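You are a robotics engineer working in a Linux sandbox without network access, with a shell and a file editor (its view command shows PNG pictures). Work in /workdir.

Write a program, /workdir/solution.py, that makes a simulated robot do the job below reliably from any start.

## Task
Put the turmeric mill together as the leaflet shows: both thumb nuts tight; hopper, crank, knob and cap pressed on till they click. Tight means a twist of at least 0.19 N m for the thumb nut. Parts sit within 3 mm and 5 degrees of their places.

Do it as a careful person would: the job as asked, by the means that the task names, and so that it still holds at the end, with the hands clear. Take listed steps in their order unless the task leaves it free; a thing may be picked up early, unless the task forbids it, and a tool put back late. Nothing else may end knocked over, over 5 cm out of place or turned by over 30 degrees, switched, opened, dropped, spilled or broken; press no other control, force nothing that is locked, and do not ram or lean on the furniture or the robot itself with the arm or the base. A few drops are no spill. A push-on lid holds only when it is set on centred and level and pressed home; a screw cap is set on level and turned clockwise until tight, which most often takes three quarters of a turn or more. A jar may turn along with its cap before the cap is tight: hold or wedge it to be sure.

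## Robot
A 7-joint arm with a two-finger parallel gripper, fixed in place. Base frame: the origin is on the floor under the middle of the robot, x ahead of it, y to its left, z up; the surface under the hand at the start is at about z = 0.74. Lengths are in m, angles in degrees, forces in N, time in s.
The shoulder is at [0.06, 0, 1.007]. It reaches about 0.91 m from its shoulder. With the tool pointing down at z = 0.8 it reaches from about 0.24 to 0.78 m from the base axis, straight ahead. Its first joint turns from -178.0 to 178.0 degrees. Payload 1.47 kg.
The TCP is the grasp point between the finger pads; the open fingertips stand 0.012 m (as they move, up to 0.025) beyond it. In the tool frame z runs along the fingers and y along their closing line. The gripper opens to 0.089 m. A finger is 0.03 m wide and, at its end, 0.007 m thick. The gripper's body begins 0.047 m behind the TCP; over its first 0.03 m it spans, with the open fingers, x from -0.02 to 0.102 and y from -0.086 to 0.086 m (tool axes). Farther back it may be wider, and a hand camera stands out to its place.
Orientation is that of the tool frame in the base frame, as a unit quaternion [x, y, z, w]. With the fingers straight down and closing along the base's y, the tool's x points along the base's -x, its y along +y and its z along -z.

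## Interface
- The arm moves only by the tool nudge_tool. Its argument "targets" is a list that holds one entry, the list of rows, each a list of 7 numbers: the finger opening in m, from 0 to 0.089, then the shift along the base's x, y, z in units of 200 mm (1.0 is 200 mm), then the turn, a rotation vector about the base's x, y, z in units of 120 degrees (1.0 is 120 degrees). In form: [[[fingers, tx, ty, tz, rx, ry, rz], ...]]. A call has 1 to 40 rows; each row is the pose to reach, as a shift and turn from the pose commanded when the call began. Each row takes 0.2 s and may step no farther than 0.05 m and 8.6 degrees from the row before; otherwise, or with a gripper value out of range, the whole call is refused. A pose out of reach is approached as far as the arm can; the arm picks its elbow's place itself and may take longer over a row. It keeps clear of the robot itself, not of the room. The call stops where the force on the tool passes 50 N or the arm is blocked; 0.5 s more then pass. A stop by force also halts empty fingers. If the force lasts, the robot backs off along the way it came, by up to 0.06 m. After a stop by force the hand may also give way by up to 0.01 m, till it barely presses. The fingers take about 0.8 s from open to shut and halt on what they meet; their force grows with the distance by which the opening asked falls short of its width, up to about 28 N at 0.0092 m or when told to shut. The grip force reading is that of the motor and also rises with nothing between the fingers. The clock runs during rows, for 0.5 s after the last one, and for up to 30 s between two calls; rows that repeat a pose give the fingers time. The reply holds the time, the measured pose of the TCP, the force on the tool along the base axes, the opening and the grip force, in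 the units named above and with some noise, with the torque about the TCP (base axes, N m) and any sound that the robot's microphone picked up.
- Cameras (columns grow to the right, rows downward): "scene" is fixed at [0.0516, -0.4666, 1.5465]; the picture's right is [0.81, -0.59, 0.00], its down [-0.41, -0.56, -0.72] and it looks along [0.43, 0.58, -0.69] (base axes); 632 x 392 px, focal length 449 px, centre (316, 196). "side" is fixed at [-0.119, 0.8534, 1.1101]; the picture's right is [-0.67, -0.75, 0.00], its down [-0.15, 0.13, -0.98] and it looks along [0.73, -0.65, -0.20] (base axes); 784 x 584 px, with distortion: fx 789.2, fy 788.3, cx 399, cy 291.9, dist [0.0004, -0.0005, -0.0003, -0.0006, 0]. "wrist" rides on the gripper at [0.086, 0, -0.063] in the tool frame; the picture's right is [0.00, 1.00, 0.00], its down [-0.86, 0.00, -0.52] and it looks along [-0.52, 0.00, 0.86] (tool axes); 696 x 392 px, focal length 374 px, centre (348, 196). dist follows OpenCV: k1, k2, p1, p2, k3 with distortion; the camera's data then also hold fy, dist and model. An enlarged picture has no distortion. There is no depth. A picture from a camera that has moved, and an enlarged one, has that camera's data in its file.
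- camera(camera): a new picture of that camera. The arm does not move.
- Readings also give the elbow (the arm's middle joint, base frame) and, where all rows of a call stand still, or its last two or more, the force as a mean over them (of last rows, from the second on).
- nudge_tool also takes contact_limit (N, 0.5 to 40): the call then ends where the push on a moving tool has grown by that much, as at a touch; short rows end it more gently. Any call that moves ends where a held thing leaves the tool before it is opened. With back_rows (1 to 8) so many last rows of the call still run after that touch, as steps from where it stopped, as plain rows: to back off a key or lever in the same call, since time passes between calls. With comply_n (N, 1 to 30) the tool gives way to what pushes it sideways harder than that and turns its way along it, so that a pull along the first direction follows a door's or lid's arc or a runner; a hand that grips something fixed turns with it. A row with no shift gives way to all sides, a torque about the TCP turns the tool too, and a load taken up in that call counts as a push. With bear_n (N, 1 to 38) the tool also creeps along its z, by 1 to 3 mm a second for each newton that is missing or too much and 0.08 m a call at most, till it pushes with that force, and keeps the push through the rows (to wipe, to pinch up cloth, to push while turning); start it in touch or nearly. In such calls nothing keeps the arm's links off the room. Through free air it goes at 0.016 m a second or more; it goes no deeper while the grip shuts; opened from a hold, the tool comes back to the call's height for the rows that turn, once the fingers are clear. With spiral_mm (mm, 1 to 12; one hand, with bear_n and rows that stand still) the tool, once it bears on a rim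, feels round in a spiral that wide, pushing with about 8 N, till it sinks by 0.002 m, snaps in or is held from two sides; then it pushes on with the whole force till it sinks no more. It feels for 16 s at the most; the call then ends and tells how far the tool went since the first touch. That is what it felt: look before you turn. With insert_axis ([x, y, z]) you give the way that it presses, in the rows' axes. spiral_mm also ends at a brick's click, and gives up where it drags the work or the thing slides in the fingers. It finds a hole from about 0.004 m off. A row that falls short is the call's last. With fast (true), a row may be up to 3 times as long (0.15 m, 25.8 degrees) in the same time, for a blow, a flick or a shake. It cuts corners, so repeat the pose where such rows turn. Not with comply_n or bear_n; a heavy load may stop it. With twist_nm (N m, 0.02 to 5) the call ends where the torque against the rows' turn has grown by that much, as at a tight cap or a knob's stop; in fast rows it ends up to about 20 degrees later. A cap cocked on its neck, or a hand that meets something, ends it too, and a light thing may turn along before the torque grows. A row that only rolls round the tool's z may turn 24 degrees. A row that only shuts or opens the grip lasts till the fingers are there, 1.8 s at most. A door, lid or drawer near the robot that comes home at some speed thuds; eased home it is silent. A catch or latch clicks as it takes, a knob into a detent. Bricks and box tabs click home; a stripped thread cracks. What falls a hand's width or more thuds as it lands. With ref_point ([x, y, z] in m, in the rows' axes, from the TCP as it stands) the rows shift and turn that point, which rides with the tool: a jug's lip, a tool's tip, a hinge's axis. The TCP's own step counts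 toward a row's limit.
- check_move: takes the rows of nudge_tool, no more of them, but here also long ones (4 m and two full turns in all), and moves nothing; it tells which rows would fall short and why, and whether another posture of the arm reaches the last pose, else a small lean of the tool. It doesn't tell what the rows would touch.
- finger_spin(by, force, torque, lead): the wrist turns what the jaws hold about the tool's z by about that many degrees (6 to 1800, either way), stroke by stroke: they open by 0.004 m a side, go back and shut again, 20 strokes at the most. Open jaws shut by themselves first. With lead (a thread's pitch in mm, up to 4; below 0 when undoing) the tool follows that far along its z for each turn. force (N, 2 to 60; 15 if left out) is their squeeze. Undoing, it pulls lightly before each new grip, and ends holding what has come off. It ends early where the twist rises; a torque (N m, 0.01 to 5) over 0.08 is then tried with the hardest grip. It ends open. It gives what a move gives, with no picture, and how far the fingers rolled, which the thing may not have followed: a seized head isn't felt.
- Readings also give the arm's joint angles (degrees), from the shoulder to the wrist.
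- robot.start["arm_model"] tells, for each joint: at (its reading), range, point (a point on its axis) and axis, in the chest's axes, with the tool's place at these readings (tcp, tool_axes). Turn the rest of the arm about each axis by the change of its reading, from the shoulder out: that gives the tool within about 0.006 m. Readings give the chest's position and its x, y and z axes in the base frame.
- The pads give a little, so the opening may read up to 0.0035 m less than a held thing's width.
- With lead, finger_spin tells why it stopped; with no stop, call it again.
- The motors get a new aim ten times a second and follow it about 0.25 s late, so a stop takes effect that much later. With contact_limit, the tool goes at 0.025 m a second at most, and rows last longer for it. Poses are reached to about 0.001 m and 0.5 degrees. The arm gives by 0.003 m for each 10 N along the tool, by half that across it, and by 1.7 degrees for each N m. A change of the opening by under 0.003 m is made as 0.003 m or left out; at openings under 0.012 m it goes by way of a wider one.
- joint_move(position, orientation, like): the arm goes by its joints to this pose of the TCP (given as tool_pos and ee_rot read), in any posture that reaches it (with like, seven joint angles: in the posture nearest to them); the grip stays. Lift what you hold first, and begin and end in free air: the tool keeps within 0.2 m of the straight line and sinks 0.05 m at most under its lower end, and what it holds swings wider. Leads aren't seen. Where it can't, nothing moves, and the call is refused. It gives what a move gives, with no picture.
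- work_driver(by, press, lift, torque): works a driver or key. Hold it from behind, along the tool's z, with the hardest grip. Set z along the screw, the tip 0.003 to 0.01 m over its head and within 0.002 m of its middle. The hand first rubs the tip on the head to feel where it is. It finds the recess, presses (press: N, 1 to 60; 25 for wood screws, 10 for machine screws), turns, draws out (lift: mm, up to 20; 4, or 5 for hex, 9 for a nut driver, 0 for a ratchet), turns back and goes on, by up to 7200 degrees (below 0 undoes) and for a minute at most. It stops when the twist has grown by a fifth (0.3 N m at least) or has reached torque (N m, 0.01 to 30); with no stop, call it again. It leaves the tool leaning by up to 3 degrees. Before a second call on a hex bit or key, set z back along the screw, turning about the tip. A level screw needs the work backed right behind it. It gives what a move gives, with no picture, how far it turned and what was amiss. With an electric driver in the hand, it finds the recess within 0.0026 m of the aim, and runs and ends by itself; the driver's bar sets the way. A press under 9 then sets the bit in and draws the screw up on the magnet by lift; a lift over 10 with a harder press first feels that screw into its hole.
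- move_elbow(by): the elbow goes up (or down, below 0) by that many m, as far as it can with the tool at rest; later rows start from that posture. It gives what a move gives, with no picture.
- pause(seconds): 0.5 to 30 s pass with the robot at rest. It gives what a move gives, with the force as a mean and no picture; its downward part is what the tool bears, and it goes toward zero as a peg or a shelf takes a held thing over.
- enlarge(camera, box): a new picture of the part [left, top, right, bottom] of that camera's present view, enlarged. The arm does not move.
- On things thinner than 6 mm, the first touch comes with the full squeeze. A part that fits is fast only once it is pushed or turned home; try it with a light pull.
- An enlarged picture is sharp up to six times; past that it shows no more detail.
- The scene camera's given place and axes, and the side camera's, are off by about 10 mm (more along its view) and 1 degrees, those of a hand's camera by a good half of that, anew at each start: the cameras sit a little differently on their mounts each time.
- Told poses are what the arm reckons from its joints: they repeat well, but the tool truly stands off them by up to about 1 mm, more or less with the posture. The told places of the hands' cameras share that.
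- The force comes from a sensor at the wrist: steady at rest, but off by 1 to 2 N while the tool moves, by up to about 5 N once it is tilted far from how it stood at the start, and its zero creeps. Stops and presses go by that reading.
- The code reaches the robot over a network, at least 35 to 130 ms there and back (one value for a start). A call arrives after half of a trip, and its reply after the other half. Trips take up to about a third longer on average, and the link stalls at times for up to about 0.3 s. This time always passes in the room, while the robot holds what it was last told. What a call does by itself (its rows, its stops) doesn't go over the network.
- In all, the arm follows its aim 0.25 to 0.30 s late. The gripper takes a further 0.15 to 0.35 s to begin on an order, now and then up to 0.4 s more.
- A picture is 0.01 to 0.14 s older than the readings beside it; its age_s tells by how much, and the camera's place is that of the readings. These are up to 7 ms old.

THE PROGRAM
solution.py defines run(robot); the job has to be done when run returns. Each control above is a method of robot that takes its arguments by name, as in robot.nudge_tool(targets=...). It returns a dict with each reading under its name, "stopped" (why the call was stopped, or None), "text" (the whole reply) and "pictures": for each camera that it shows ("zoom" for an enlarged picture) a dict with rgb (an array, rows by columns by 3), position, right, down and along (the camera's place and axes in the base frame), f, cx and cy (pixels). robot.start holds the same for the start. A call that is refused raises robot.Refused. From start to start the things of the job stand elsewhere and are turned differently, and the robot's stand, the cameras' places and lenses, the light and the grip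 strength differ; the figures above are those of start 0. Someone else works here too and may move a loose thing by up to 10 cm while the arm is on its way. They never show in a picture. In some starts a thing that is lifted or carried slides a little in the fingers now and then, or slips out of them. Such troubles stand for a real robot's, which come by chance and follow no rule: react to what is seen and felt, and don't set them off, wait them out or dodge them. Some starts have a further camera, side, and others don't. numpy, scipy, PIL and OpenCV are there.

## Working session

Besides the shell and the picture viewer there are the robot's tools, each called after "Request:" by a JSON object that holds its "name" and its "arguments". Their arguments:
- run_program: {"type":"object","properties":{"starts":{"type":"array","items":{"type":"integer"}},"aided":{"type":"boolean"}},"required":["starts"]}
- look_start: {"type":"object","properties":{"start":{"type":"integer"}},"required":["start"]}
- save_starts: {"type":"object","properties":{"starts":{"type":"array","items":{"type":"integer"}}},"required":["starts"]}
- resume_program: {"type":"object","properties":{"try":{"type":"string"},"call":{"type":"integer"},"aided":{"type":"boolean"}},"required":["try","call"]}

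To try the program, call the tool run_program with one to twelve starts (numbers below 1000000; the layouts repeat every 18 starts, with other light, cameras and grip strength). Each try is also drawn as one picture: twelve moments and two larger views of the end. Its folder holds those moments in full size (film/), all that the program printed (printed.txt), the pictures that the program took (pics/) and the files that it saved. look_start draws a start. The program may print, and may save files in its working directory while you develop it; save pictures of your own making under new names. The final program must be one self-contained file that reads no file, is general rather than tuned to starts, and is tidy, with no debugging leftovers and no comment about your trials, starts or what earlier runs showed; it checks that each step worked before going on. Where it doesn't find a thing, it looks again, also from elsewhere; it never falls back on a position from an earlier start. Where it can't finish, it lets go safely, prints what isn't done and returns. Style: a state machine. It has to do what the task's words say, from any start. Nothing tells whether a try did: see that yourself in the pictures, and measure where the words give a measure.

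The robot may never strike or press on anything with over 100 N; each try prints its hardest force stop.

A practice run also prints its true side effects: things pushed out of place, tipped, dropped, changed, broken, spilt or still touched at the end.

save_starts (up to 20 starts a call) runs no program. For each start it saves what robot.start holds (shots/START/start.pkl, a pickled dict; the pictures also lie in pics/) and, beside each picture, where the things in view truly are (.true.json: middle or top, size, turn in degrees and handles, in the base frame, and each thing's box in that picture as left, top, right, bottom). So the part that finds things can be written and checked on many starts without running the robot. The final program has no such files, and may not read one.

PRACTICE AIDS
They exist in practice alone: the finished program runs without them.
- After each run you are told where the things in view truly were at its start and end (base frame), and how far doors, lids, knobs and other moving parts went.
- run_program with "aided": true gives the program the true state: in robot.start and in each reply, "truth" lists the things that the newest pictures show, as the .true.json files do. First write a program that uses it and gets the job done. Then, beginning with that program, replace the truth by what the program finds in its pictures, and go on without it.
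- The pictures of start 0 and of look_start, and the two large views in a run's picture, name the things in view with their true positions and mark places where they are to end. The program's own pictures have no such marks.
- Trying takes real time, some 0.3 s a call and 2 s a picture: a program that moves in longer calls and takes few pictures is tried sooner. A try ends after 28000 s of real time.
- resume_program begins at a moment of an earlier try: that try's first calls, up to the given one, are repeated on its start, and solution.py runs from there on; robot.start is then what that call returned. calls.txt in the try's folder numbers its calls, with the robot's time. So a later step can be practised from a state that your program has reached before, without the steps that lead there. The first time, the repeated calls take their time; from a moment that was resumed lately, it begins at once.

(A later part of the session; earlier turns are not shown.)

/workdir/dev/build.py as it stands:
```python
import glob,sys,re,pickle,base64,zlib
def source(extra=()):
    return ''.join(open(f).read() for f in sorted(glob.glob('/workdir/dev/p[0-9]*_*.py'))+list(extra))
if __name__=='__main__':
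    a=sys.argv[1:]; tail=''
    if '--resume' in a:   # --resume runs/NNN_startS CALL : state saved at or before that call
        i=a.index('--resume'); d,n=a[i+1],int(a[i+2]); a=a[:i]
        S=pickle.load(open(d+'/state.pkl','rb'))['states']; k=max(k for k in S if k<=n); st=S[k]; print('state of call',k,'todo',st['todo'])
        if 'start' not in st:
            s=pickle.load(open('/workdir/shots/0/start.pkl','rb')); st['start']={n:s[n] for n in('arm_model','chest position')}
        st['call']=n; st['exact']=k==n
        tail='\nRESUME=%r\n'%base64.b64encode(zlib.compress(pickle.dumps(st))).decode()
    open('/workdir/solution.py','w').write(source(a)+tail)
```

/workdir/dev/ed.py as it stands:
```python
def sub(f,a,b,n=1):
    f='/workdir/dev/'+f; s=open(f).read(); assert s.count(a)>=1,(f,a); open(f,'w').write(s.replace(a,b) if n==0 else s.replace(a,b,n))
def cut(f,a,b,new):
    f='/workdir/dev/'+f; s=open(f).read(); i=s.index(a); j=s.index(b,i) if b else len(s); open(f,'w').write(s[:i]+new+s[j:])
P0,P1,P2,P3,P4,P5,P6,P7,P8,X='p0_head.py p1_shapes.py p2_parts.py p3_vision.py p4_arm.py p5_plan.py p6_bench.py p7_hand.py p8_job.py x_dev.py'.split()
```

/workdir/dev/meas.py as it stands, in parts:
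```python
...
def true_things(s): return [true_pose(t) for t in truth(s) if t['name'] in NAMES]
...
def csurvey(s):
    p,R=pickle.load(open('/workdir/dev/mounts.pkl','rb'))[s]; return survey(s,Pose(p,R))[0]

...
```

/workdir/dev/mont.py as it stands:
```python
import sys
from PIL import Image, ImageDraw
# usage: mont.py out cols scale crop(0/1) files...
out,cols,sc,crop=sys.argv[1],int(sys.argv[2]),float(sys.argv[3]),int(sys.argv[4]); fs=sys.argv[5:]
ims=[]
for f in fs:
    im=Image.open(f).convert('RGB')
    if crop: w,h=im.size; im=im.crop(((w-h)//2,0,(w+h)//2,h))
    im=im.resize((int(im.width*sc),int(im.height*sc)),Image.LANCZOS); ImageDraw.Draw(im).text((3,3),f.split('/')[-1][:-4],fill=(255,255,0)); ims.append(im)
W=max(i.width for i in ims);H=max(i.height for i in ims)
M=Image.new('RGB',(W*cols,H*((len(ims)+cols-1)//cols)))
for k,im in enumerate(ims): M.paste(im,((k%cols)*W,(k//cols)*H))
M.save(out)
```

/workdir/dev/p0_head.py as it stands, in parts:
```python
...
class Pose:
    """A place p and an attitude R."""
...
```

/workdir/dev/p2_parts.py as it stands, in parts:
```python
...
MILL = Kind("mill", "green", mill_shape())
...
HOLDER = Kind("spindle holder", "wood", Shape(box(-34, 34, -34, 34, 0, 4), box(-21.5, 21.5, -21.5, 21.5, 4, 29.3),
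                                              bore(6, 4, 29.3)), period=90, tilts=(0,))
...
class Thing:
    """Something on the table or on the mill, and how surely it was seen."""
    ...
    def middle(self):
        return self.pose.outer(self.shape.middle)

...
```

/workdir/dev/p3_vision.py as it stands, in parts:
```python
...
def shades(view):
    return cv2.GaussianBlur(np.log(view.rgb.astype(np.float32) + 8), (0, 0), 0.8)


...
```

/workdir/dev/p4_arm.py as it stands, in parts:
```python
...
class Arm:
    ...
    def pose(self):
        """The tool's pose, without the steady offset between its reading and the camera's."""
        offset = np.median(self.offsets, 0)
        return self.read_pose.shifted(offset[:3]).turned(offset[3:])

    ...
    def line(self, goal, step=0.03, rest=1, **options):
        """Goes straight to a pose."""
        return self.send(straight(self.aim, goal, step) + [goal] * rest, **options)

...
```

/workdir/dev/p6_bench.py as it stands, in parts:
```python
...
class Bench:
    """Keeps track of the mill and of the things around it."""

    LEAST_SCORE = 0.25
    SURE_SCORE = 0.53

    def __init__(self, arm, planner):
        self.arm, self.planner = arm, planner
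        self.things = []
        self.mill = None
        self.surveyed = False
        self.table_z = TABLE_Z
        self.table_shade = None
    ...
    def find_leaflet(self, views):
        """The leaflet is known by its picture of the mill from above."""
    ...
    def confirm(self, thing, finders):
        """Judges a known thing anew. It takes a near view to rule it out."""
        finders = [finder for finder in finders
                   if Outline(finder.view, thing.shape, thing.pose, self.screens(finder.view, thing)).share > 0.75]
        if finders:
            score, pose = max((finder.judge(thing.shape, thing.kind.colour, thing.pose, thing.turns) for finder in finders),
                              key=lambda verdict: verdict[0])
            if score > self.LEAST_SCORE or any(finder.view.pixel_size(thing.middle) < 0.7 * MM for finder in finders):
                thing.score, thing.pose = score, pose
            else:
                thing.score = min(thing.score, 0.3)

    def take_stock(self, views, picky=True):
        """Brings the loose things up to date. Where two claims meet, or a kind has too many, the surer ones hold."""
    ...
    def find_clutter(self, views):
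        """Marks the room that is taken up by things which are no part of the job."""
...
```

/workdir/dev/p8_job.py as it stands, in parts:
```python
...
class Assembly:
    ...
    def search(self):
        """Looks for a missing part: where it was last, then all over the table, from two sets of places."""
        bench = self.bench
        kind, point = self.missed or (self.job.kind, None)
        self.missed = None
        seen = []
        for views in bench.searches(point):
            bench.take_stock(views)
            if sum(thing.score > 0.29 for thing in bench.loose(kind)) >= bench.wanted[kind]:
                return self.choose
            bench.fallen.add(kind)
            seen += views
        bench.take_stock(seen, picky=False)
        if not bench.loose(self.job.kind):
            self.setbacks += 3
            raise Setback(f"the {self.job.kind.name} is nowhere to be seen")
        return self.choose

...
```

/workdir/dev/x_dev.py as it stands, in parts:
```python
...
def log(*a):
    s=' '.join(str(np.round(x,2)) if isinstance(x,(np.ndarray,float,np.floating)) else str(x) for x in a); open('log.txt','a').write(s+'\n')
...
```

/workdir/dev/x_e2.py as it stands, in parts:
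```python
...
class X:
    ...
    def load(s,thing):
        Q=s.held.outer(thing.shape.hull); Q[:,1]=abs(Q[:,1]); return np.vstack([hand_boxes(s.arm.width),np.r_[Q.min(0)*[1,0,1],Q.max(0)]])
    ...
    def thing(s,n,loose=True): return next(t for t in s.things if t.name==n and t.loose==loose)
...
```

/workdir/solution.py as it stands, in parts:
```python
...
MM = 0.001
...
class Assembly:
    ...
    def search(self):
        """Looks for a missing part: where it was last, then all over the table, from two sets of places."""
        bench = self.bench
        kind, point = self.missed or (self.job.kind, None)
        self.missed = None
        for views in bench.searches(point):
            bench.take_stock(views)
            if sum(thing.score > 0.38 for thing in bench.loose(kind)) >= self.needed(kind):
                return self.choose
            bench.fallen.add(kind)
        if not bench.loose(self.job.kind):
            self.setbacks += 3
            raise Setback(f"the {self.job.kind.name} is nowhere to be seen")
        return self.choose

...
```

```bash
cd /workdir && python3 - <<'E'
exec(open('/workdir/dev/ed.py').read())
sub(P6,'min(thing.score, 0.3)','min(thing.score, 0.4)')
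sub(P8,'thing.score > 0.29','thing.score > 0.38')
E
ls dev; cat dev/t_parts.py | head -40; cat dev/par.sh
```

```text
__pycache__
build.py
ed.py
fake.py
fix0.pkl
fix1.pkl
fix12.pkl
fix15.pkl
fix2.pkl
fix3.pkl
fix4.pkl
fix6.pkl
fix7.pkl
fix9.pkl
lib0.py
m_mill.py
m_parts.py
meas.py
mills.pkl
mont.py
mount0.pkl
mounts.pkl
p0_head.py
p1_shapes.py
p2_parts.py
p3_vision.py
p4_arm.py
p5_plan.py
p6_bench.py
p7_hand.py
p8_job.py
par.sh
t_dim.py
t_dim2.py
t_find.py
t_look.py
t_parts.py
t_plan.py
x_dev.py
x_e1.py
x_e2.py
x_lib.py
x_survey.py
x_t.py
x_views.py
x_views2.py
exec(open('/workdir/dev/meas.py').read())
import time
def table_shade(V): return np.median(np.vstack([shades(v)[60:260:4,150:550:4].reshape(-1,3) for v in V]),0)
within=lambda p:0.2<p[0]<1.0 and -.62<p[1]<.66
KN=Pose([0,0,.013],turn([0,90,0]))
for s in map(int,sys.argv[1:]):
    V=csurvey(s); tab=table_shade(V); t=time.time()
    a=pickle.load(open(f'/workdir/dev/fix{s}.pkl','rb')); scr=[(MILL,Pose(*a[:2])),(LEAFLET,Pose(*a[2:]))]
    F=[Finder(v,tab,.7405,scr) for v in V]; T=true_things(s); line=[]
    for n in SHAPES:
        sh,col,st,per=SHAPES[n],COLOURS[n],Pose(),PERIODS.get(n)
        if n=='spindle': sh,col,per=HOLDER,'wood',90
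        if n=='knob': st,per=KN,360
        R=[(sc,p,k) for k,f in enumerate(F) for sc,p in f.search(sh,col,st,range(0,per,10) if per else [0],within)]
        tr=[p for m,p in T if m==n]
        d=lambda p,q:np.linalg.norm((p.p-q.p)[:2])
        good=[max([sc for sc,p,k in R if d(p,q)<.005],default=0) for q in tr]
        bad=max([(sc,p.p[:2].round(2).tolist(),k) for sc,p,k in R if all(d(p,q)>.012 for q in tr)],default=(0,0,0))
        near=[m for m,p in T if bad[0] and np.linalg.norm(p.p[:2]-bad[1])<.05]
        line.append(f"{n[:6]} {'/'.join('%.2f'%g for g in good)}"+(f" !{bad[0]:.2f}{near[0][:5] if near else bad[1]}" if bad[0]>.6*min(good,default=0) else ''))
    print(s,round(time.time()-t),' | '.join(line),flush=True)
#!/bin/bash
# par.sh script args... : splits args over 2 processes
s=$1; shift; a=(); b=(); i=0; for x in "$@"; do if ((i++%2)); then b+=($x); else a+=($x); fi; done
export OMP_NUM_THREADS=1 OPENBLAS_NUM_THREADS=1
python3 $s ${a[@]} > /tmp/p1.txt 2>&1 & python3 $s ${b[@]} > /tmp/p2.txt 2>&1; wait; cat /tmp/p1.txt /tmp/p2.txt
```

```bash
cd /workdir && cat > dev/t_stock.py <<'E'
exec(open('/workdir/dev/meas.py').read())
import time
for s in map(int,sys.argv[1:]):
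    V=csurvey(s)[:6]; t=time.time(); b=Bench(None,None)
    b.table_shade=np.median(np.vstack([shades(v)[60:260:4,150:550:4].reshape(-1,3) for v in V]),0); b.table_z=.7405
    a=pickle.load(open(f'/workdir/dev/fix{s}.pkl','rb')); b.mill=Thing(MILL,Pose(*a[:2]),loose=False); b.things=[b.mill]; b.find_leaflet(V)
    b.take_stock(V); b.find_clutter(V); T=true_things(s); line=[]
    for th in b.things:
        if th.loose and th.kind is not HOLDER:
            d=min(np.linalg.norm((th.pose.p-p.p)[:2]) for n,p in T if n==th.kind.name)/MM
            line.append(f'{th.kind.name[:6]} {th.score:.2f}'+(f'!!{th.middle[:2].round(2)}' if d>6 else ''))
    print(s,round(time.time()-t),len(line),len(b.clutter),' '.join(line),flush=True)
E
dev/par.sh dev/t_stock.py 0 1 2 3 4 6 7 9 12 15; python3 dev/build.py dev/x_dev.py
```

```text
0 13 16 770 bridge 0.93 knob 0.90 ring b 0.86 hopper 0.84 bush 0.83 thumb  0.82 cap 0.79 thumb  0.78 scoop 0.77 finene 0.77 cone b 0.70 crank 0.70 spacer 0.69 auger 0.62 bush 0.56!![ 0.54 -0.41] spindl 0.66
2 11 15 1939 scoop 0.87 knob 0.84 cap 0.83 bridge 0.80 ring b 0.80 bush 0.78 crank 0.75 thumb  0.73 cone b 0.71 thumb  0.70 hopper 0.67 spacer 0.59 auger 0.57 finene 0.56 spindl 0.64
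4 13 15 1696 cap 0.95 bridge 0.89 ring b 0.86 bush 0.84 knob 0.82 thumb  0.80 scoop 0.79 spacer 0.72 hopper 0.70 finene 0.69 auger 0.68 thumb  0.68 cone b 0.62 crank 0.57 spindl 0.79
7 11 16 1496 ring b 0.88 thumb  0.82 thumb  0.80 bridge 0.79 bush 0.77 knob 0.76 cap 0.72 hopper 0.72 crank 0.71 auger 0.65 cone b 0.65 scoop 0.64 finene 0.60 spacer 0.55 bush 0.53!![ 0.54 -0.46] spindl 0.73
12 11 15 1043 bridge 0.90 ring b 0.85 knob 0.84 hopper 0.81 bush 0.79 thumb  0.76 thumb  0.76 scoop 0.74 cap 0.71 auger 0.70 cone b 0.68 crank 0.66 finene 0.63 spacer 0.54 spindl 0.69
1 12 16 930 thumb  0.75 ring b 0.75 bush 0.74 cap 0.73 bridge 0.72 knob 0.71 thumb  0.69 scoop 0.66 crank 0.63 bush 0.58!![ 0.54 -0.41] hopper 0.57 spacer 0.51 auger 0.50 cone b 0.48 finene 0.46 spindl 0.59
3 12 16 3260 ring b 0.89 bush 0.86 bridge 0.85 cap 0.84 thumb  0.81 hopper 0.81 crank 0.79 scoop 0.78 knob 0.78 thumb  0.75 spacer 0.72 finene 0.64 cone b 0.63 thumb  0.54!![ 0.62 -0.63] auger 0.51 spindl 0.67
6 11 16 2322 knob 0.88 ring b 0.82 thumb  0.77 thumb  0.77 bridge 0.73 bush 0.71 spacer 0.66 hopper 0.65 cap 0.64 finene 0.63 auger 0.60 crank 0.60 scoop 0.59 thumb  0.53!![ 0.67 -0.58] cone b 0.44 spindl 0.74
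9 10 15 1777 cap 0.92 ring b 0.87 hopper 0.81 knob 0.80 thumb  0.77 thumb  0.75 bush 0.75 finene 0.74 bridge 0.72 scoop 0.70 auger 0.70 crank 0.62 cone b 0.62 spacer 0.56 spindl 0.69
15 12 15 507 bridge 0.89 thumb  0.86 ring b 0.84 knob 0.84 bush 0.82 hopper 0.80 crank 0.77 thumb  0.76 cap 0.76 cone b 0.76 scoop 0.76 auger 0.61 spacer 0.60 finene 0.57 spindl 0.71
```

```bash
cd /workdir && sed -i 's/SURE_SCORE = 0.53/SURE_SCORE = 0.62/' dev/p6_bench.py && python3 dev/build.py dev/x_dev.py && python3 -m pyflakes solution.py 2>/dev/null | head
```

```text
(no output)
```

Request:
{"name": "run_program", "arguments": {"starts": [1,2,3,4]}}

```text
start 1: the program ran to its end; ended at 1203 s after 618 calls; force stops 0; side effects: none; picture: runs/024_start1/film.png
truly, at the start (base frame, m): catch scoop middle [0.43, 0.236, 0.757], turned -81.0 degrees; six-sided ring burr middle [0.526, 0.56, 0.757], turned 14.0 degrees; mill spindle middle [0.681, 0.337, 0.808], turned -74.0 degrees; brass spacer middle [0.537, 0.423, 0.746], turned -18.0 degrees; cone burr middle [0.684, 0.451, 0.753], turned 15.0 degrees; feed auger middle [0.48, 0.407, 0.75], turned -21.0 degrees; bearing bridge middle [0.719, 0.175, 0.745], turned -110.0 degrees; flanged bush middle [0.52, 0.139, 0.749], turned 36.0 degrees; fineness ring middle [0.387, 0.101, 0.745], turned 87.0 degrees; brass hopper middle [0.56, -0.188, 0.762], turned -81.0 degrees; thumb nut middle [0.735, -0.077, 0.747], turned 2.0 degrees; thumb nut middle [0.763, -0.263, 0.747], turned -156.0 degrees; mill crank middle [0.526, -0.089, 0.752], turned 159.0 degrees; crank knob middle [0.438, -0.166, 0.753], turned 24.0 degrees; red spindle cap middle [0.735, -0.032, 0.747], turned -173.0 degrees
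truly, at the end (base frame, m): catch scoop middle [0.598, 0.125, 0.767], turned -90.0 degrees; six-sided ring burr middle [0.618, 0.125, 0.819], turned 30.0 degrees; mill spindle middle [0.618, 0.124, 0.861], turned -16.0 degrees; brass spacer middle [0.618, 0.125, 0.814], turned 24.0 degrees; cone burr middle [0.618, 0.125, 0.833], turned 63.0 degrees; feed auger middle [0.618, 0.124, 0.857], turned 8.0 degrees; bearing bridge middle [0.618, 0.125, 0.879], turned -90.0 degrees; flanged bush middle [0.618, 0.124, 0.884], turned 133.0 degrees; fineness ring middle [0.618, 0.123, 0.898], turned 164.0 degrees; brass hopper middle [0.618, 0.125, 0.842], turned 24.0 degrees; thumb nut middle [0.618, 0.175, 0.891], turned 165.0 degrees; thumb nut middle [0.618, 0.075, 0.891], turned -90.0 degrees; mill crank middle [0.617, 0.091, 0.916], turned -91.0 degrees; crank knob middle [0.617, 0.057, 0.931], turned 180.0 degrees; red spindle cap middle [0.618, 0.123, 0.924], turned -84.0 degrees
! 107 scoop what the fingers met is not as wide as the bush
! 1045 knob the knob is not on the mill
! 1176 knob there is no way to take the knob
! 1182 knob there is no way to take the knob
! 1185 knob there is no way to take the knob
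! 1189 knob there is no way to take the knob
! 1191 knob there is no way to take the knob
! 1194 knob there is no way to take the knob
! 1197 knob there is no way to take the knob
! 1199 knob there is no way to take the knob
Stopped: there is no way to take the knob. Not done: knob.

start 2: the program ran to its end; ended at 1241 s after 635 calls; force stops 0; side effects: none; picture: runs/024_start2/film.png
truly, at the start (base frame, m): catch scoop middle [0.71, 0.231, 0.757], turned 73.0 degrees; six-sided ring burr middle [0.592, 0.187, 0.757], turned 41.0 degrees; mill spindle middle [0.648, 0.345, 0.808], turned -90.0 degrees; brass spacer middle [0.749, 0.37, 0.746], turned 42.0 degrees; cone burr middle [0.553, 0.371, 0.753], turned 151.0 degrees; feed auger middle [0.532, 0.101, 0.75], turned 14.0 degrees; bearing bridge middle [0.554, -0.328, 0.745], turned -31.0 degrees; flanged bush middle [0.485, 0.107, 0.749], turned -61.0 degrees; fineness ring middle [0.67, -0.352, 0.745], turned 146.0 degrees; brass hopper middle [0.549, -0.164, 0.762], turned -10.0 degrees; thumb nut middle [0.453, -0.241, 0.747], turned -95.0 degrees; thumb nut middle [0.416, 0.033, 0.747], turned 33.0 degrees; mill crank middle [0.672, -0.06, 0.752], turned -61.0 degrees; crank knob middle [0.737, -0.212, 0.753], turned 32.0 degrees; red spindle cap middle [0.531, 0.036, 0.747], turned 0.0 degrees
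truly, at the end (base frame, m): catch scoop middle [0.598, 0.075, 0.767], turned -90.0 degrees; six-sided ring burr middle [0.618, 0.075, 0.819], turned -150.0 degrees; mill spindle middle [0.618, 0.074, 0.861], turned -32.0 degrees; brass spacer middle [0.618, 0.075, 0.814], turned 120.0 degrees; cone burr middle [0.618, 0.075, 0.833], turned -160.0 degrees; feed auger middle [0.618, 0.075, 0.857], turned 27.0 degrees; bearing bridge middle [0.618, 0.075, 0.879], turned 90.0 degrees; flanged bush middle [0.618, 0.074, 0.884], turned -10.0 degrees; fineness ring middle [0.618, 0.074, 0.898], turned 75.0 degrees; brass hopper middle [0.618, 0.075, 0.842], turned 94.0 degrees; thumb nut middle [0.618, 0.025, 0.891], turned 11.0 degrees; thumb nut middle [0.618, 0.125, 0.891], turned 133.0 degrees; mill crank middle [0.617, 0.042, 0.916], turned -91.0 degrees; crank knob middle [0.617, 0.007, 0.931], turned -135.0 degrees; red spindle cap middle [0.618, 0.074, 0.924], turned 103.0 degrees
! 492 thumb nut the arm was stopped on its way (stopped in row 18: the held thing left
! 517 thumb nut the arm was stopped on its way (stopped in row 24: the held thing left
! 726 thumb nut the arm was stopped on its way (stopped in row 16: the held thing left
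! 965 fineness ring the arm was stopped on its way (stopped in row 21: the held thing left
! 999 fineness ring the arm was stopped on its way (stopped in row 18: the held thing left
The mill is put together.

start 3: the program ran to its end; ended at 450 s after 257 calls; force stops 0; side effects: none; picture: runs/024_start3/film.png
truly, at the start (base frame, m): catch scoop middle [0.534, 0.09, 0.757], turned 178.0 degrees; six-sided ring burr middle [0.67, 0.091, 0.757], turned 92.0 degrees; mill spindle middle [0.561, 0.231, 0.808], turned -107.0 degrees; brass spacer middle [0.65, 0.327, 0.746], turned 138.0 degrees; cone burr middle [0.381, 0.024, 0.753], turned 98.0 degrees; feed auger middle [0.466, 0.325, 0.75], turned 126.0 degrees; bearing bridge middle [0.653, -0.267, 0.745], turned -127.0 degrees; flanged bush middle [0.452, -0.099, 0.749], turned 87.0 degrees; fineness ring middle [0.748, -0.295, 0.745], turned 40.0 degrees; brass hopper middle [0.747, -0.041, 0.762], turned 20.0 degrees; thumb nut middle [0.551, -0.357, 0.747], turned 150.0 degrees; thumb nut middle [0.566, -0.2, 0.747], turned -137.0 degrees; mill crank middle [0.837, -0.308, 0.752], turned 63.0 degrees; crank knob middle [0.52, -0.11, 0.753], turned 169.0 degrees; red spindle cap middle [0.804, -0.239, 0.747], turned -174.0 degrees
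truly, at the end (base frame, m): catch scoop middle [0.598, -0.025, 0.767], turned -90.0 degrees; six-sided ring burr middle [0.618, -0.026, 0.819], turned -30.0 degrees; mill spindle middle [0.378, 0.207, 0.745], turned -120.0 degrees; brass spacer middle [0.65, 0.327, 0.746], turned 138.0 degrees; cone burr middle [0.381, 0.024, 0.753], turned 98.0 degrees; feed auger middle [0.466, 0.325, 0.75], turned 126.0 degrees; bearing bridge middle [0.653, -0.267, 0.745], turned -127.0 degrees; flanged bush middle [0.452, -0.099, 0.749], turned 87.0 degrees; fineness ring middle [0.748, -0.295, 0.745], turned 40.0 degrees; brass hopper middle [0.747, -0.041, 0.762], turned 20.0 degrees; thumb nut middle [0.551, -0.357, 0.747], turned 150.0 degrees; thumb nut middle [0.566, -0.2, 0.747], turned -137.0 degrees; mill crank middle [0.837, -0.308, 0.752], turned 63.0 degrees; crank knob middle [0.52, -0.11, 0.753], turned 169.0 degrees; red spindle cap middle [0.804, -0.239, 0.747], turned -174.0 degrees; spindle holder middle [0.561, 0.231, 0.755], turned -107.0 degrees
! 246 spindle the spindle does not go in
! 447 spindle the spindle could not be brought to its place
Stopped: the spindle could not be brought to its place. Not done: spindle, spacer, cone burr, auger, hopper, bridge, bush, thumb nut, thumb nut, fineness ring, crank, cap, knob.

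start 4: the program ran to its end; ended at 1549 s after 804 calls; force stops 1, the hardest at 68 N; side effects: none; picture: runs/024_start4/film.png
truly, at the start (base frame, m): catch scoop middle [0.717, 0.229, 0.757], turned 151.0 degrees; six-sided ring burr middle [0.607, 0.204, 0.757], turned 146.0 degrees; mill spindle middle [0.667, 0.39, 0.808], turned -85.0 degrees; brass spacer middle [0.462, 0.244, 0.746], turned -83.0 degrees; cone burr middle [0.451, 0.297, 0.753], turned -2.0 degrees; feed auger middle [0.624, -0.041, 0.75], turned -71.0 degrees; bearing bridge middle [0.851, -0.293, 0.745], turned -47.0 degrees; flanged bush middle [0.459, -0.15, 0.749], turned 167.0 degrees; fineness ring middle [0.644, -0.128, 0.745], turned 57.0 degrees; brass hopper middle [0.393, 0.158, 0.762], turned -131.0 degrees; thumb nut middle [0.727, 0.111, 0.747], turned 177.0 degrees; thumb nut middle [0.639, -0.339, 0.747], turned -22.0 degrees; mill crank middle [0.503, -0.072, 0.752], turned -90.0 degrees; crank knob middle [0.564, -0.036, 0.753], turned -161.0 degrees; red spindle cap middle [0.618, -0.197, 0.747], turned -65.0 degrees
truly, at the end (base frame, m): catch scoop middle [0.598, 0.075, 0.767], turned -90.0 degrees; six-sided ring burr middle [0.618, 0.074, 0.819], turned 150.0 degrees; mill spindle middle [0.618, 0.074, 0.861], turned -3.0 degrees; brass spacer middle [0.618, 0.075, 0.814], turned -72.0 degrees; cone burr middle [0.618, 0.074, 0.833], turned 66.0 degrees; feed auger middle [0.618, 0.074, 0.857], turned -29.0 degrees; bearing bridge middle [0.618, 0.074, 0.879], turned 90.0 degrees; flanged bush middle [0.618, 0.074, 0.884], turned -88.0 degrees; fineness ring middle [0.619, 0.073, 0.899], turned -178.0 degrees; brass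 hopper middle [0.618, 0.075, 0.842], turned -72.0 degrees; thumb nut middle [0.618, 0.125, 0.891], turned -117.0 degrees; thumb nut middle [0.618, 0.025, 0.891], turned 82.0 degrees; mill crank middle [0.631, 0.043, 0.915], turned -68.0 degrees; crank knob middle [0.643, 0.011, 0.93], turned 53.0 degrees; red spindle cap middle [0.619, 0.073, 0.924], turned 61.0 degrees
! 1080 knob the knob is not on the mill
! 1157 knob the arm was stopped on its way (stopped in row 6: the force on the too
! 1525 knob there is no way to take the knob
! 1532 knob there is no way to take the knob
! 1535 knob there is no way to take the knob
! 1538 knob there is no way to take the knob
! 1540 knob there is no way to take the knob
! 1543 knob there is no way to take the knob
! 1546 knob there is no way to take the knob
Stopped: there is no way to take the knob. Not done: knob.
```

```bash
cd /workdir; cat > dev/lg.sh <<'E'
#!/bin/bash
# lg.sh run from_regex nlines : part of a log without the call lines
sed -n "/$2/,\$p" /workdir/runs/$1/log.txt | grep -v '^   #' | head -${3:-30} | cut -c1-200
E
chmod +x dev/lg.sh; dev/lg.sh 024_start1 "lower_in knob" 22; echo; dev/lg.sh 024_start4 "lower_in knob" 24; ls -la --time-style=full-iso runs/024_start*/log.txt
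```

```text
  lower_in knob #480 t 1002.3
  route 1 32 z 84 cpu 0.09
  inhand [ 0.25  0.14 -0.  ] [ 0. -0.  0.] 0.93 [ 66.   -0.2 201.6] s087
  sight [ 66.14  -0.33 187.99] [0.68, 0.83] s088
  inhand [-0.01 -0.01 -0.  ] [ 0. -0.  0.] 0.89 [ 66.2  -0.5 173.9] s089
  measure knob 0 [ 0.02 -0.22  2.13] [ 0.1 -0.9  0. ] [(2.1, 0.6), (2.2, 0.58), (2.4, 0.56)] s090
  press knob #493 t 1018.4
  measure knob 0 [ 0.01 -0.02  1.6 ] [ 0.  -0.1  0. ] [(1.6, 0.17), (3.0, 0.16), (2.2, 0.14)] s091
  measure knob 1 [ 0.   -0.03 -0.76] [ 0.  -0.2 -0. ] [(-0.8, 0.28), (3.5, 0.25), (8.7, 0.31)] s092
  measure knob 2 [ 0.   -0.01  0.46] [ 0. -0. -0.] [(0.5, 0.18), (2.8, 0.14), (5.8, 0.14)] s093
!! recover the knob is not on the mill #514 1045.6 [ 66.4   5.5 285.2]
  search  #515 t 1047.0
  stock + knob(0.57,0.03,T90)0.26 -  s094
  stock + knob(0.65,0.04,T90)0.35 - knob(0.57,0.03,T90)0.25 s095
== pick knob #560 t 1105.1 [0.636, 0.029, 0.754] tilt 90 lean -25 cost 10.01 [ 0.64 -0.05  0.75]
  stock +  - knob(0.65,0.04,T90)0.00 s096
  search knob #564 t 1118.5
  stock + knob(0.56,0.10,T90)0.29 -  s097
!! recover there is no way to take the knob #610 1176.7 [-300.8 -184.8  320.2]
!! recover there is no way to take the knob #611 1182.9 [-300.9 -185.2  350.3]
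!! recover there is no way to take the knob #612 1185.8 [-300.7 -185.2  379.8]
!! recover there is no way to take the knob #613 1189.3 [-299.3 -186.   409.1]

  lower_in knob #480 t 1034.2
  route 4 31 z 153 cpu 0.17
  inhand [-0.58  0.27 -0.  ] [-0.   0.1 -0. ] 0.94 [ 66.9   0.4 201.2] s088
  sight [ 66.32   0.08 188.04] [0.66, 0.86] s089
  inhand [-0.26 -0.03  0.  ] [-0.   0.1 -0. ] 0.91 [ 68.5   1.7 172.5] s090
  measure knob 0 [0.01 0.03 2.7 ] [ 0.   0.1 -0. ] [(2.7, 0.25), (3.2, 0.23), (3.8, 0.19)] s091
  measure knob 1 [ 0.01  0.03 -1.54] [ 0.   0.1 -0. ] [(-1.5, 0.26), (3.3, 0.25), (8.4, 0.29)] s092
  measure knob 2 [ 0.01 -0.   -0.25] [ 0.1 -0.  -0. ] [(-0.3, 0.2), (1.9, 0.16), (7.5, 0.16)] s093
!! recover the knob is not on the mill #502 1080.7 [ 64.2  16.4 285.6]
  search  #503 t 1081.9
  stock + knob(0.59,-0.01)0.28 -  s094
== pick knob #548 t 1142.9 [0.588, -0.012, 0.74] tilt 0 lean 30 cost 7.66 [ 0.58 -0.08  0.74]
!! recover the arm was stopped on its way (stopped in row 6: the force on the tool passed its limit at 68 N (the readings are from after the stop); the commanded pose is now the measured one) #551 115
== pick knob #552 t 1159.2 [0.588, -0.012, 0.74] tilt 0 lean 30 cost 7.66 [ 0.58 -0.08  0.74]
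  stock +  - knob(0.59,-0.01)0.00 s095
  search knob #556 t 1166.2
  stock + knob(0.58,-0.02,T90)0.43 -  s096
== pick knob #586 t 1207.8 [0.589, -0.002, 0.753] tilt 90 lean -35 cost 5.32 [ 0.58 -0.08  0.74]
  stock +  - knob(0.58,-0.01,T90)0.00 s097
  search knob #590 t 1217.9
  stock + knob(0.57,-0.02,T90)0.43 -  s098
== pick knob #620 t 1258.5 [0.59, -0.007, 0.753] tilt 90 lean -35 cost 5.47 [ 0.58 -0.08  0.74]
  stock + knob(0.70,0.43,T90)0.36 - knob(0.58,-0.02,T90)0.00 s099
  search knob #624 t 1269.0
-rw-r--r-- 1 agent agent 17632 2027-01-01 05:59:33.440817878 +0000 runs/024_start1/log.txt
-rw-r--r-- 1 agent agent 20534 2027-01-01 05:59:04.642811550 +0000 runs/024_start2/log.txt
-rw-r--r-- 1 agent agent  7734 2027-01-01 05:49:14.306878440 +0000 runs/024_start3/log.txt
-rw-r--r-- 1 agent agent 18516 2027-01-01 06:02:34.439638102 +0000 runs/024_start4/log.txt
```

```bash
cd /workdir && python3 dev/mont.py pics/m.png 4 1 1 runs/024_start1/s09[0-3]* runs/024_start4/s089* runs/024_start4/s09[0-3]*; dev/lg.sh 024_start2 "lower_in knob" 22; grep -A14 "press knob" runs/024_start1/log.txt | cut -c1-150;  grep -B1 -A8 "lower_in knob" runs/024_start4/log.txt | cut -c1-150; grep -A3 "#548" runs/024_start4/log.txt | cut -c1-250
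```

```text
  lower_in knob #598 t 1193.8
  route 3 30 z 83 cpu 0.14
  inhand [ 0.24  0.08 -0.  ] [-0.  -0.1  0. ] 0.9 [ 65.7  -0.3 202.1] s101
  sight [ 66.43   0.16 188.  ] [0.81, 0.82] s102
  inhand [0.08 0.01 0.  ] [ 0.  -0.1  0. ] 0.92 [ 66.2   0.6 174. ] s103
  measure knob 0 [0.05 0.09 2.49] [0.2 0.  0. ] [(2.5, 0.79), (2.6, 0.78), (2.7, 0.77)] s104
  press knob #611 t 1209.8
  measure knob 0 [ 0.   -0.16  1.61] [-0.  -0.7  0. ] [(1.6, 0.37), (1.8, 0.36), (6.1, 0.14)] s105
  measure knob 1 [ 0.02 -0.2  -1.96] [ 0.1 -0.8  0. ] [(-2.0, 0.64), (3.2, 0.25), (8.5, 0.28)] s106
  inspect knob #628 t 1234.5
  locate scoop [-0.12  0.28  0.  ] 0.73 s107
  locate knob [ 1.26 -0.65  0.  ] 0.86 s108
END t 1240.7 cpu 80.15 todo 0
  press knob #493 t 1018.4
   #497 nudge_ 3 t 1025.0 [ 66.7   0.3 210.6] F [ 0.  -0.8  1.7] w 0.0  
   #498 nudge_ t 1026.6 [ 66.9  -0.3 210.1] F [ 0.1 -1.5  8.2] w 0.0  
   #499 nudge_ t 1027.8 [ 67.   -1.  209.8] F [ 0.4 -1.8 12. ] w 0.0  
   #500 nudge_ t 1029.0 [ 67.1  -0.9 209.4] F [ 0.3 -1.7 15.7] w 0.0  
   #501 nudge_ t 1030.2 [ 67.   -1.3 209. ] F [ 0.2 -1.5 18.4] w 0.0  
   #502 nudge_ t 1031.4 [ 67.8  -1.4 208.5] F [ 0.9 -2.3 20. ] w 0.0  {'heard': 'snap'}
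  measure knob 0 [ 0.01 -0.02  1.6 ] [ 0.  -0.1  0. ] [(1.6, 0.17), (3.0, 0.16), (2.2, 0.14)] s091
  measure knob 1 [ 0.   -0.03 -0.76] [ 0.  -0.2 -0. ] [(-0.8, 0.28), (3.5, 0.25), (8.7, 0.31)] s092
  measure knob 2 [ 0.   -0.01  0.46] [ 0. -0. -0.] [(0.5, 0.18), (2.8, 0.14), (5.8, 0.14)] s093
!! recover the knob is not on the mill #514 1045.6 [ 66.4   5.5 285.2]
  search  #515 t 1047.0
  stock + knob(0.57,0.03,T90)0.26 -  s094
  stock + knob(0.65,0.04,T90)0.35 - knob(0.57,0.03,T90)0.25 s095
== pick knob #560 t 1105.1 [0.636, 0.029, 0.754] tilt 90 lean -25 cost 10.01 [ 0.64 -0.05  0.75]
   #478 nudge_ 5 t 1030.8 [147.5 -93.6  17.8] F [ 0.2 -0.2  1.2] w 41.5  
  lower_in knob #480 t 1034.2
  route 4 31 z 153 cpu 0.17
  inhand [-0.58  0.27 -0.  ] [-0.   0.1 -0. ] 0.94 [ 66.9   0.4 201.2] s088
  sight [ 66.32   0.08 188.04] [0.66, 0.86] s089
   #486 nudge_ 6 t 1044.4 [ 67.    0.9 185.4] F [ 0.  -0.7  1.4] w 25.5 stopped in row 4: the force on the tool changed by as much a 
   #487 nudge_ 6 t 1045.7 [ 66.2   0.6 184.5] F [ 0.  -0.3  0.7] w 25.5 stopped in row 3: the force on the tool changed by as much a 
   #488 nudge_ 9 2.5 t 1063.6 [ 68.3   2.7 172.3] F [ 0.7 -0.5  9. ] w 25.5  
   #489 nudge_ 6 t 1064.7 [ 68.3   1.8 172.5] F [ 0.1 -0.8  7.7] w 25.5  
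  inhand [-0.26 -0.03  0.  ] [-0.   0.1 -0. ] 0.91 [ 68.5   1.7 172.5] s090
== pick knob #548 t 1142.9 [0.588, -0.012, 0.74] tilt 0 lean 30 cost 7.66 [ 0.58 -0.08  0.74]
   #551 nudge_ t 1157.9 [ 77.7 -16.2 197.5] F [ 0.6 -0.1  1.5] w 36.7 stopped in row 6: the force on the tool passed its limit at  {'heard': 'snap'}
!! recover the arm was stopped on its way (stopped in row 6: the force on the tool passed its limit at 68 N (the readings are from after the stop); the commanded pose is now the measured one) #551 1157.9 [ 77.7 -16.2 197.5]
== pick knob #552 t 1159.2 [0.588, -0.012, 0.74] tilt 0 lean 30 cost 7.66 [ 0.58 -0.08  0.74]
```

View /workdir/pics/m.png

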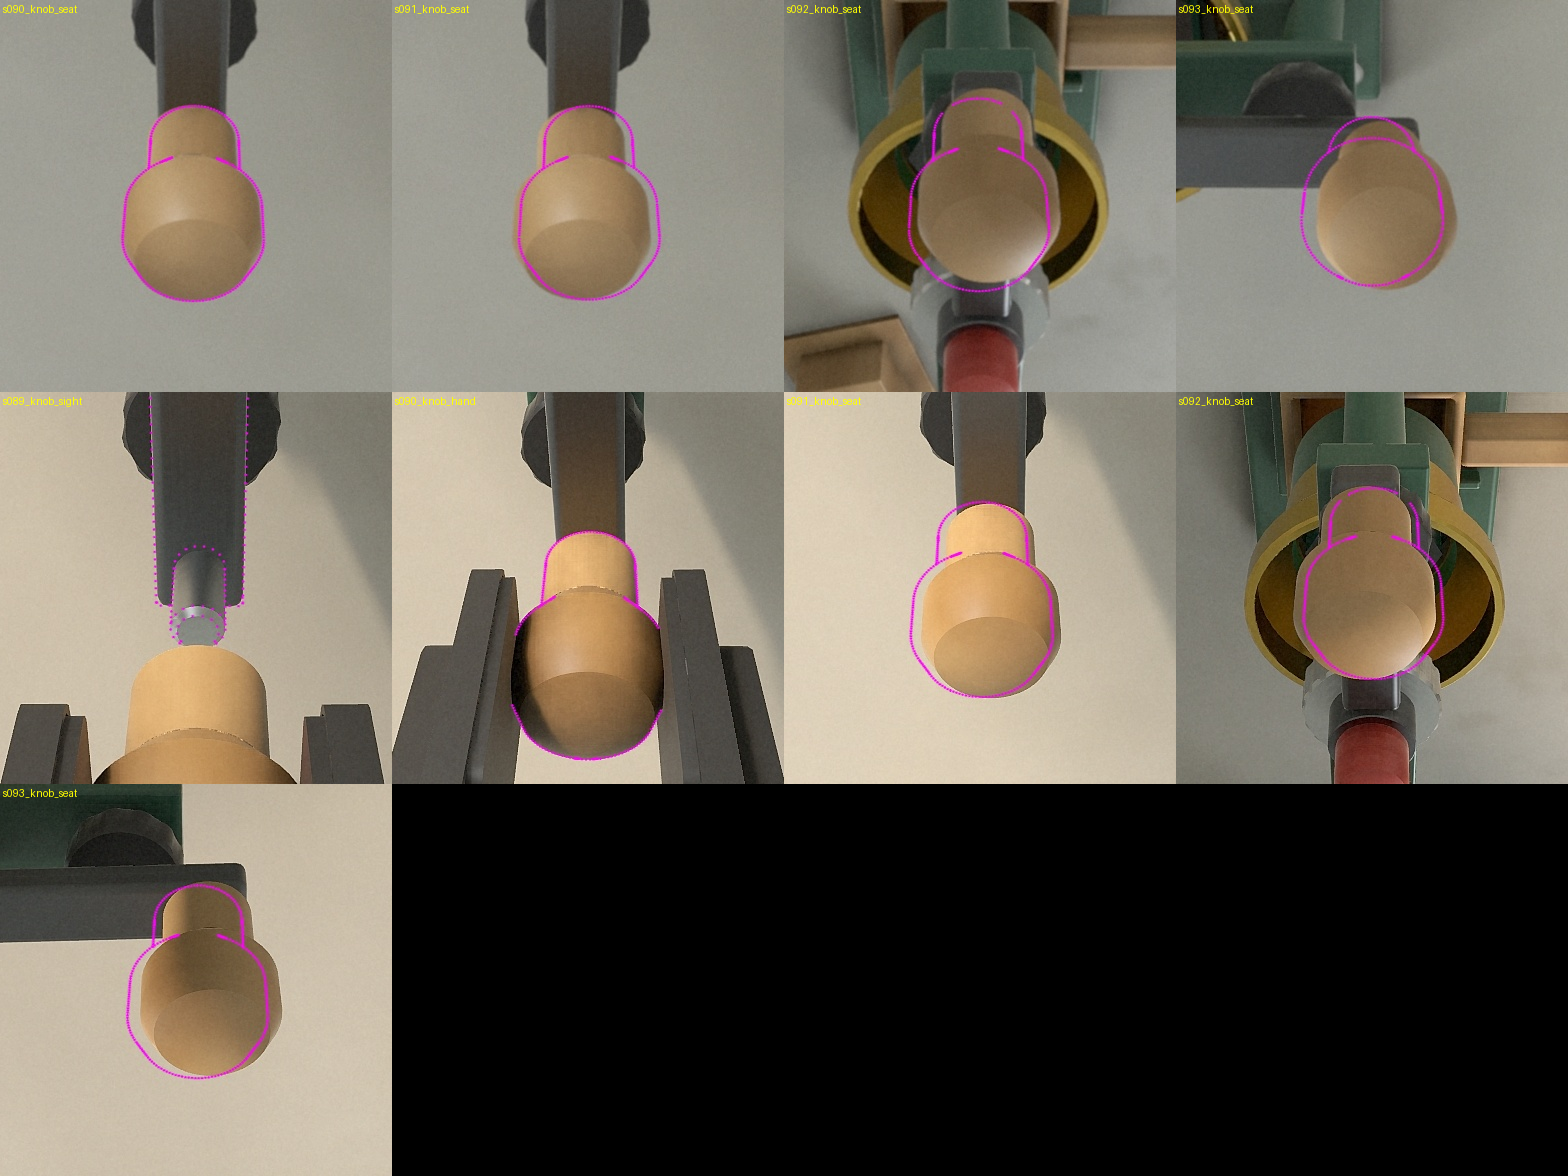

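```bash
cd /workdir && sed -n "/pick spindle/,\$p" runs/024_start3/log.txt | head -62 | cut -c1-135; for s in 1 2 4; do echo S$s; grep -E "lower_in|nudge_ 6 .*stopped|nudge_ 9 2.5" runs/024_start$s/log.txt | grep -B1 "nudge_" | grep -v '^--' | cut -c1-85; done
```

```text
== pick spindle #81 t 130.9 [0.563, 0.231, 0.744] tilt 0 lean 0 cost 0.44 seat
  found [-1.36 -0.72 -0.01] [-0.3  0.4 -0. ] 0.71 s011
   #89 nudge_ 5 t 143.4 [-256.   -57.    89.8] F [-0.2 -0.3  0.3] w 26.0  
  lower_in spindle #91 t 146.3
  route 2 30 z 167 cpu 0.13
  inhand [ 0.97 -0.12 -0.  ] [-0.  0. -0.] 0.67 [  0.8   0.6 109.6] s012
  sight [ 0.49 -0.01 95.72] [0.74] s013
   #96 nudge_ 6 t 156.9 [ 0.4 -0.1 55.8] F [-0.2 -0.5  0.5] w 9.7  
  inhand [ 0.   -0.02 -4.22] [-0.   1.6  0. ] 0.75 [ 3.1 -0.1 60. ] s014
  inhand [-0.68 -0.07 -0.  ] [-0. -0.  0.] 0.83 [  2.3  -0.1 110.5] s015
  sight [ 0.3   0.09 95.73] [0.75] s016
   #102 nudge_ 6 t 163.4 [ 0.9  0.1 60. ] F [-0.3 -1.   0.7] w 9.7 stopped in row 10: the force on the tool changed by as much  
   #103 nudge_ 6 t 164.5 [ 1.   0.2 60. ] F [-0.4 -0.7  0.4] w 9.7 stopped in row 2: the force on the tool changed by as much a 
   #104 nudge_ 9 2.5 t 181.7 [ 0.   0.4 59.6] F [-1.9 -1.9  7.8] w 9.7  
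   #105 nudge_ 6 t 182.9 [-0.1  0.7 59.3] F [-0.7 -0.3  0.8] w 9.7 stopped in row 2: the force on the tool changed by as much a 
   #106 nudge_ 9 2.5 t 200.2 [-0.5  0.7 58.9] F [-2.6 -2.2  8.1] w 9.7  
   #107 nudge_ 6 t 201.6 [-0.5  1.  58.8] F [-0.7 -0.1  0.7] w 9.7 stopped in row 2: the force on the tool changed by as much a 
  inhand [-0.12  0.3  -4.06] [-0.  -3.9 -0. ] 0.78 [ -6.7   0.8 114. ] s017
  sight [ 0.37 -0.15 95.81] [0.73] s018
   #112 nudge_ 6 t 207.2 [ 0.5  0.4 74.6] F [-0.6 -0.3  0.7] w 9.7 stopped in row 8: the force on the tool changed by as much a 
   #113 nudge_ 6 t 208.3 [ 0.4  0.7 74.6] F [-0.6 -0.3  0.6] w 9.7 stopped in row 3: the force on the tool changed by as much a 
   #114 nudge_ 9 2.5 t 225.5 [ 1.1 -0.7 74.3] F [-0.1 -1.2  8.1] w 9.7  
   #115 nudge_ 6 t 226.7 [ 0.3 -0.3 74.1] F [-0.4 -0.2  1. ] w 9.7 stopped in row 3: the force on the tool changed by as much a 
   #116 nudge_ 9 2.5 t 243.9 [ 1.7 -1.4 73.6] F [ 0.3 -1.2  7.8] w 9.7  
   #117 nudge_ 6 t 245.0 [ 1.2 -0.9 73.4] F [-1.  -0.2  1.4] w 9.7 stopped in row 3: the force on the tool changed by as much a 
!! recover the spindle does not go in #118 246.7 [  1.5  -0.8 110.1]
  put_back spindle #118 t 246.7
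  set_down spindle #118 t 246.7
  route 1 23 z 212 cpu 0.06
  inhand [ 0.56  0.06 -0.  ] [-0.  0. -0.] 0.81 [-232.2 -239.6   14.8] s019
   #121 nudge_ 2 t 253.5 [-232.4 -239.1    5.6] F [ 0.1 -0.4  0.5] w 9.7 stopped in row 4: the force on the tool changed by as much a 
== pick spindle #123 t 257.4 [0.379, 0.207, 0.74] tilt 0 lean 0 cost 0.67 seat
  stock + spindle(0.56,0.23)0.30 - spindle(0.38,0.21)0.71 s020
  search spindle #127 t 261.3
  stock + spindle(0.32,0.17,T90)0.43 -  s021
== pick spindle #131 t 266.1 [0.377, 0.205, 0.745] tilt 90 lean 0 cost 1.81 [0.43 0.17 0.75]
  found [-0.22  0.12 -0.01] [-0.  -0.   0.1] 0.69 s022
   #138 nudge_ 5 t 275.4 [-177.3 -329.7    1.7] F [ 0.1 -0.1  0.4] w 26.0  
  set_down spindle #140 t 278.4
  route 1 13 z 82 cpu 0.03
  inhand [-0.05 -0.11 -0.  ] [ 0.  0. -0.] 0.66 [-199.3 -184.3   19.3] s023
   #143 nudge_ 2 t 283.5 [-200.2 -183.9    4.3] F [ 0.1 -0.5  1. ] w 9.7 stopped in row 5: the force on the tool changed by as much a 
== pick spindle #145 t 286.2 [0.562, 0.232, 0.744] tilt 0 lean 0 cost 0.43 seat
  stock +  - spindle(0.56,0.23)0.18 s024
  search spindle #150 t 293.2
  stock + spindle(0.56,0.23)0.30 -  
== pick spindle #157 t 304.1 [0.562, 0.231, 0.744] tilt 0 lean 0 cost 0.44 seat
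  stock +  - spindle(0.56,0.23)0.17 s025
  search spindle #161 t 311.2
  stock + spindle(0.56,0.23)0.30 -  
== pick spindle #165 t 316.4 [0.562, 0.232, 0.744] tilt 0 lean 0 cost 0.43 seat
  stock +  - spindle(0.56,0.23)0.19 s026
  search spindle #169 t 322.8
  stock + spindle(0.56,0.23)0.30 -  
== pick spindle #173 t 327.7 [0.562, 0.232, 0.744] tilt 0 lean 0 cost 0.43 seat
  stock +  - spindle(0.56,0.23)0.19 s027
  search spindle #177 t 333.8
  stock + spindle(0.56,0.23)0.30 -  
== pick spindle #184 t 344.4 [0.562, 0.231, 0.744] tilt 0 lean 0 cost 0.43 seat
  stock +  - spindle(0.56,0.23)0.16 s028
  search spindle #188 t 351.4
  stock + spindle(0.56,0.23)0.30 -  
S1
  lower_in auger #194 t 282.0
   #200 nudge_ 6 t 290.7 [  0.6   1.8 185.1] F [-0.7 -0.2  0.4] w 19.6 stopped in row
   #201 nudge_ 6 t 291.8 [  0.9   1.5 185. ] F [-0.5 -0.3  0.5] w 19.6 stopped in row
   #202 nudge_ 9 2.5 t 309.0 [  0.2   3.8 185. ] F [-0.8  0.1  8.3] w 19.6  
   #203 nudge_ 6 t 310.2 [ -1.1   5.  185.1] F [-0.5 -0.1  0.3] w 19.6 stopped in row
   #204 nudge_ 9 2.5 t 327.4 [ -2.    6.4 184.9] F [-0.3  0.   6.9] w 19.6  
   #205 nudge_ 6 t 328.6 [ -3.    8.  184.9] F [-0.5 -0.3  0.3] w 19.6 stopped in row
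  lower_in thumb nut #322 t 484.7
   #327 nudge_ 6 t 496.0 [-50.5   0.6 150.1] F [-0.6 -0.1 -0.4] w 26.0 stopped in row
S2
  lower_in thumb nut #351 t 537.0
   #356 nudge_ 6 t 545.0 [-50.1   0.5 155.9] F [ 0.  -0.8  0.5] w 24.9 stopped in row
S4
  lower_in thumb nut #294 t 453.8
   #299 nudge_ 6 t 463.0 [-50.6   0.  150.2] F [0.1 0.  0.8] w 25.8 stopped in row 4:
  lower_in thumb nut #318 t 636.9
   #323 nudge_ 6 t 647.1 [ 49.7   0.  150.2] F [0.5 0.  1.2] w 25.5 stopped in row 4:
  lower_in cap #408 t 918.9
   #414 nudge_ 6 t 929.0 [  0.1  -0.1 177. ] F [ 0.2 -0.5  1.5] w 18.0 stopped in row
  lower_in knob #480 t 1034.2
   #486 nudge_ 6 t 1044.4 [ 67.    0.9 185.4] F [ 0.  -0.7  1.4] w 25.5 stopped in ro
   #487 nudge_ 6 t 1045.7 [ 66.2   0.6 184.5] F [ 0.  -0.3  0.7] w 25.5 stopped in ro
   #488 nudge_ 9 2.5 t 1063.6 [ 68.3   2.7 172.3] F [ 0.7 -0.5  9. ] w 25.5  
```

```bash
cd /workdir && grep -A16 "lower_in auger" runs/024_start1/log.txt | grep -v '^   #' | cut -c1-140; python3 dev/mont.py pics/m.png 3 0.75 0 runs/024_start3/s01[124567]* runs/024_start1/*auger_hand.jpg runs/024_start1/*auger_sight.jpg
```

```text
  lower_in auger #194 t 282.0
  route 1 27 z 84 cpu 0.07
  inhand [0.51 0.38 0.  ] [0. 0. 0.] 0.72 [ -0.5  -0.2 199.3] s033
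  sight [  0.76   1.09 185.01] [0.62, 0.52] s034
  inhand [-0.11 -0.01 -0.  ] [-0.  0.  0.] 0.73 [ -2.8   8.1 198.4] s035
  sight [ -0.92   0.47 185.  ] [0.64, 0.8] s036
  inhand [ 0.1   0.06 -0.  ] [ 0. -0. -0.] 0.75 [ -1.    0.5 118.8] s037
  measure auger 0 [-0.03  0.13 -0.8 ] [ 0.   0.2 -0. ] [(-0.8, 0.7), (2.9, 0.59), (6.1, 0.53)] s038
== pick hopper #218 t 340.8 [0.561, -0.188, 0.741] tilt 0 lean 0 cost 0.44 seat
  found [-0.25  0.15 -0.34] [0. 0. 0.] 0.65 s039
```

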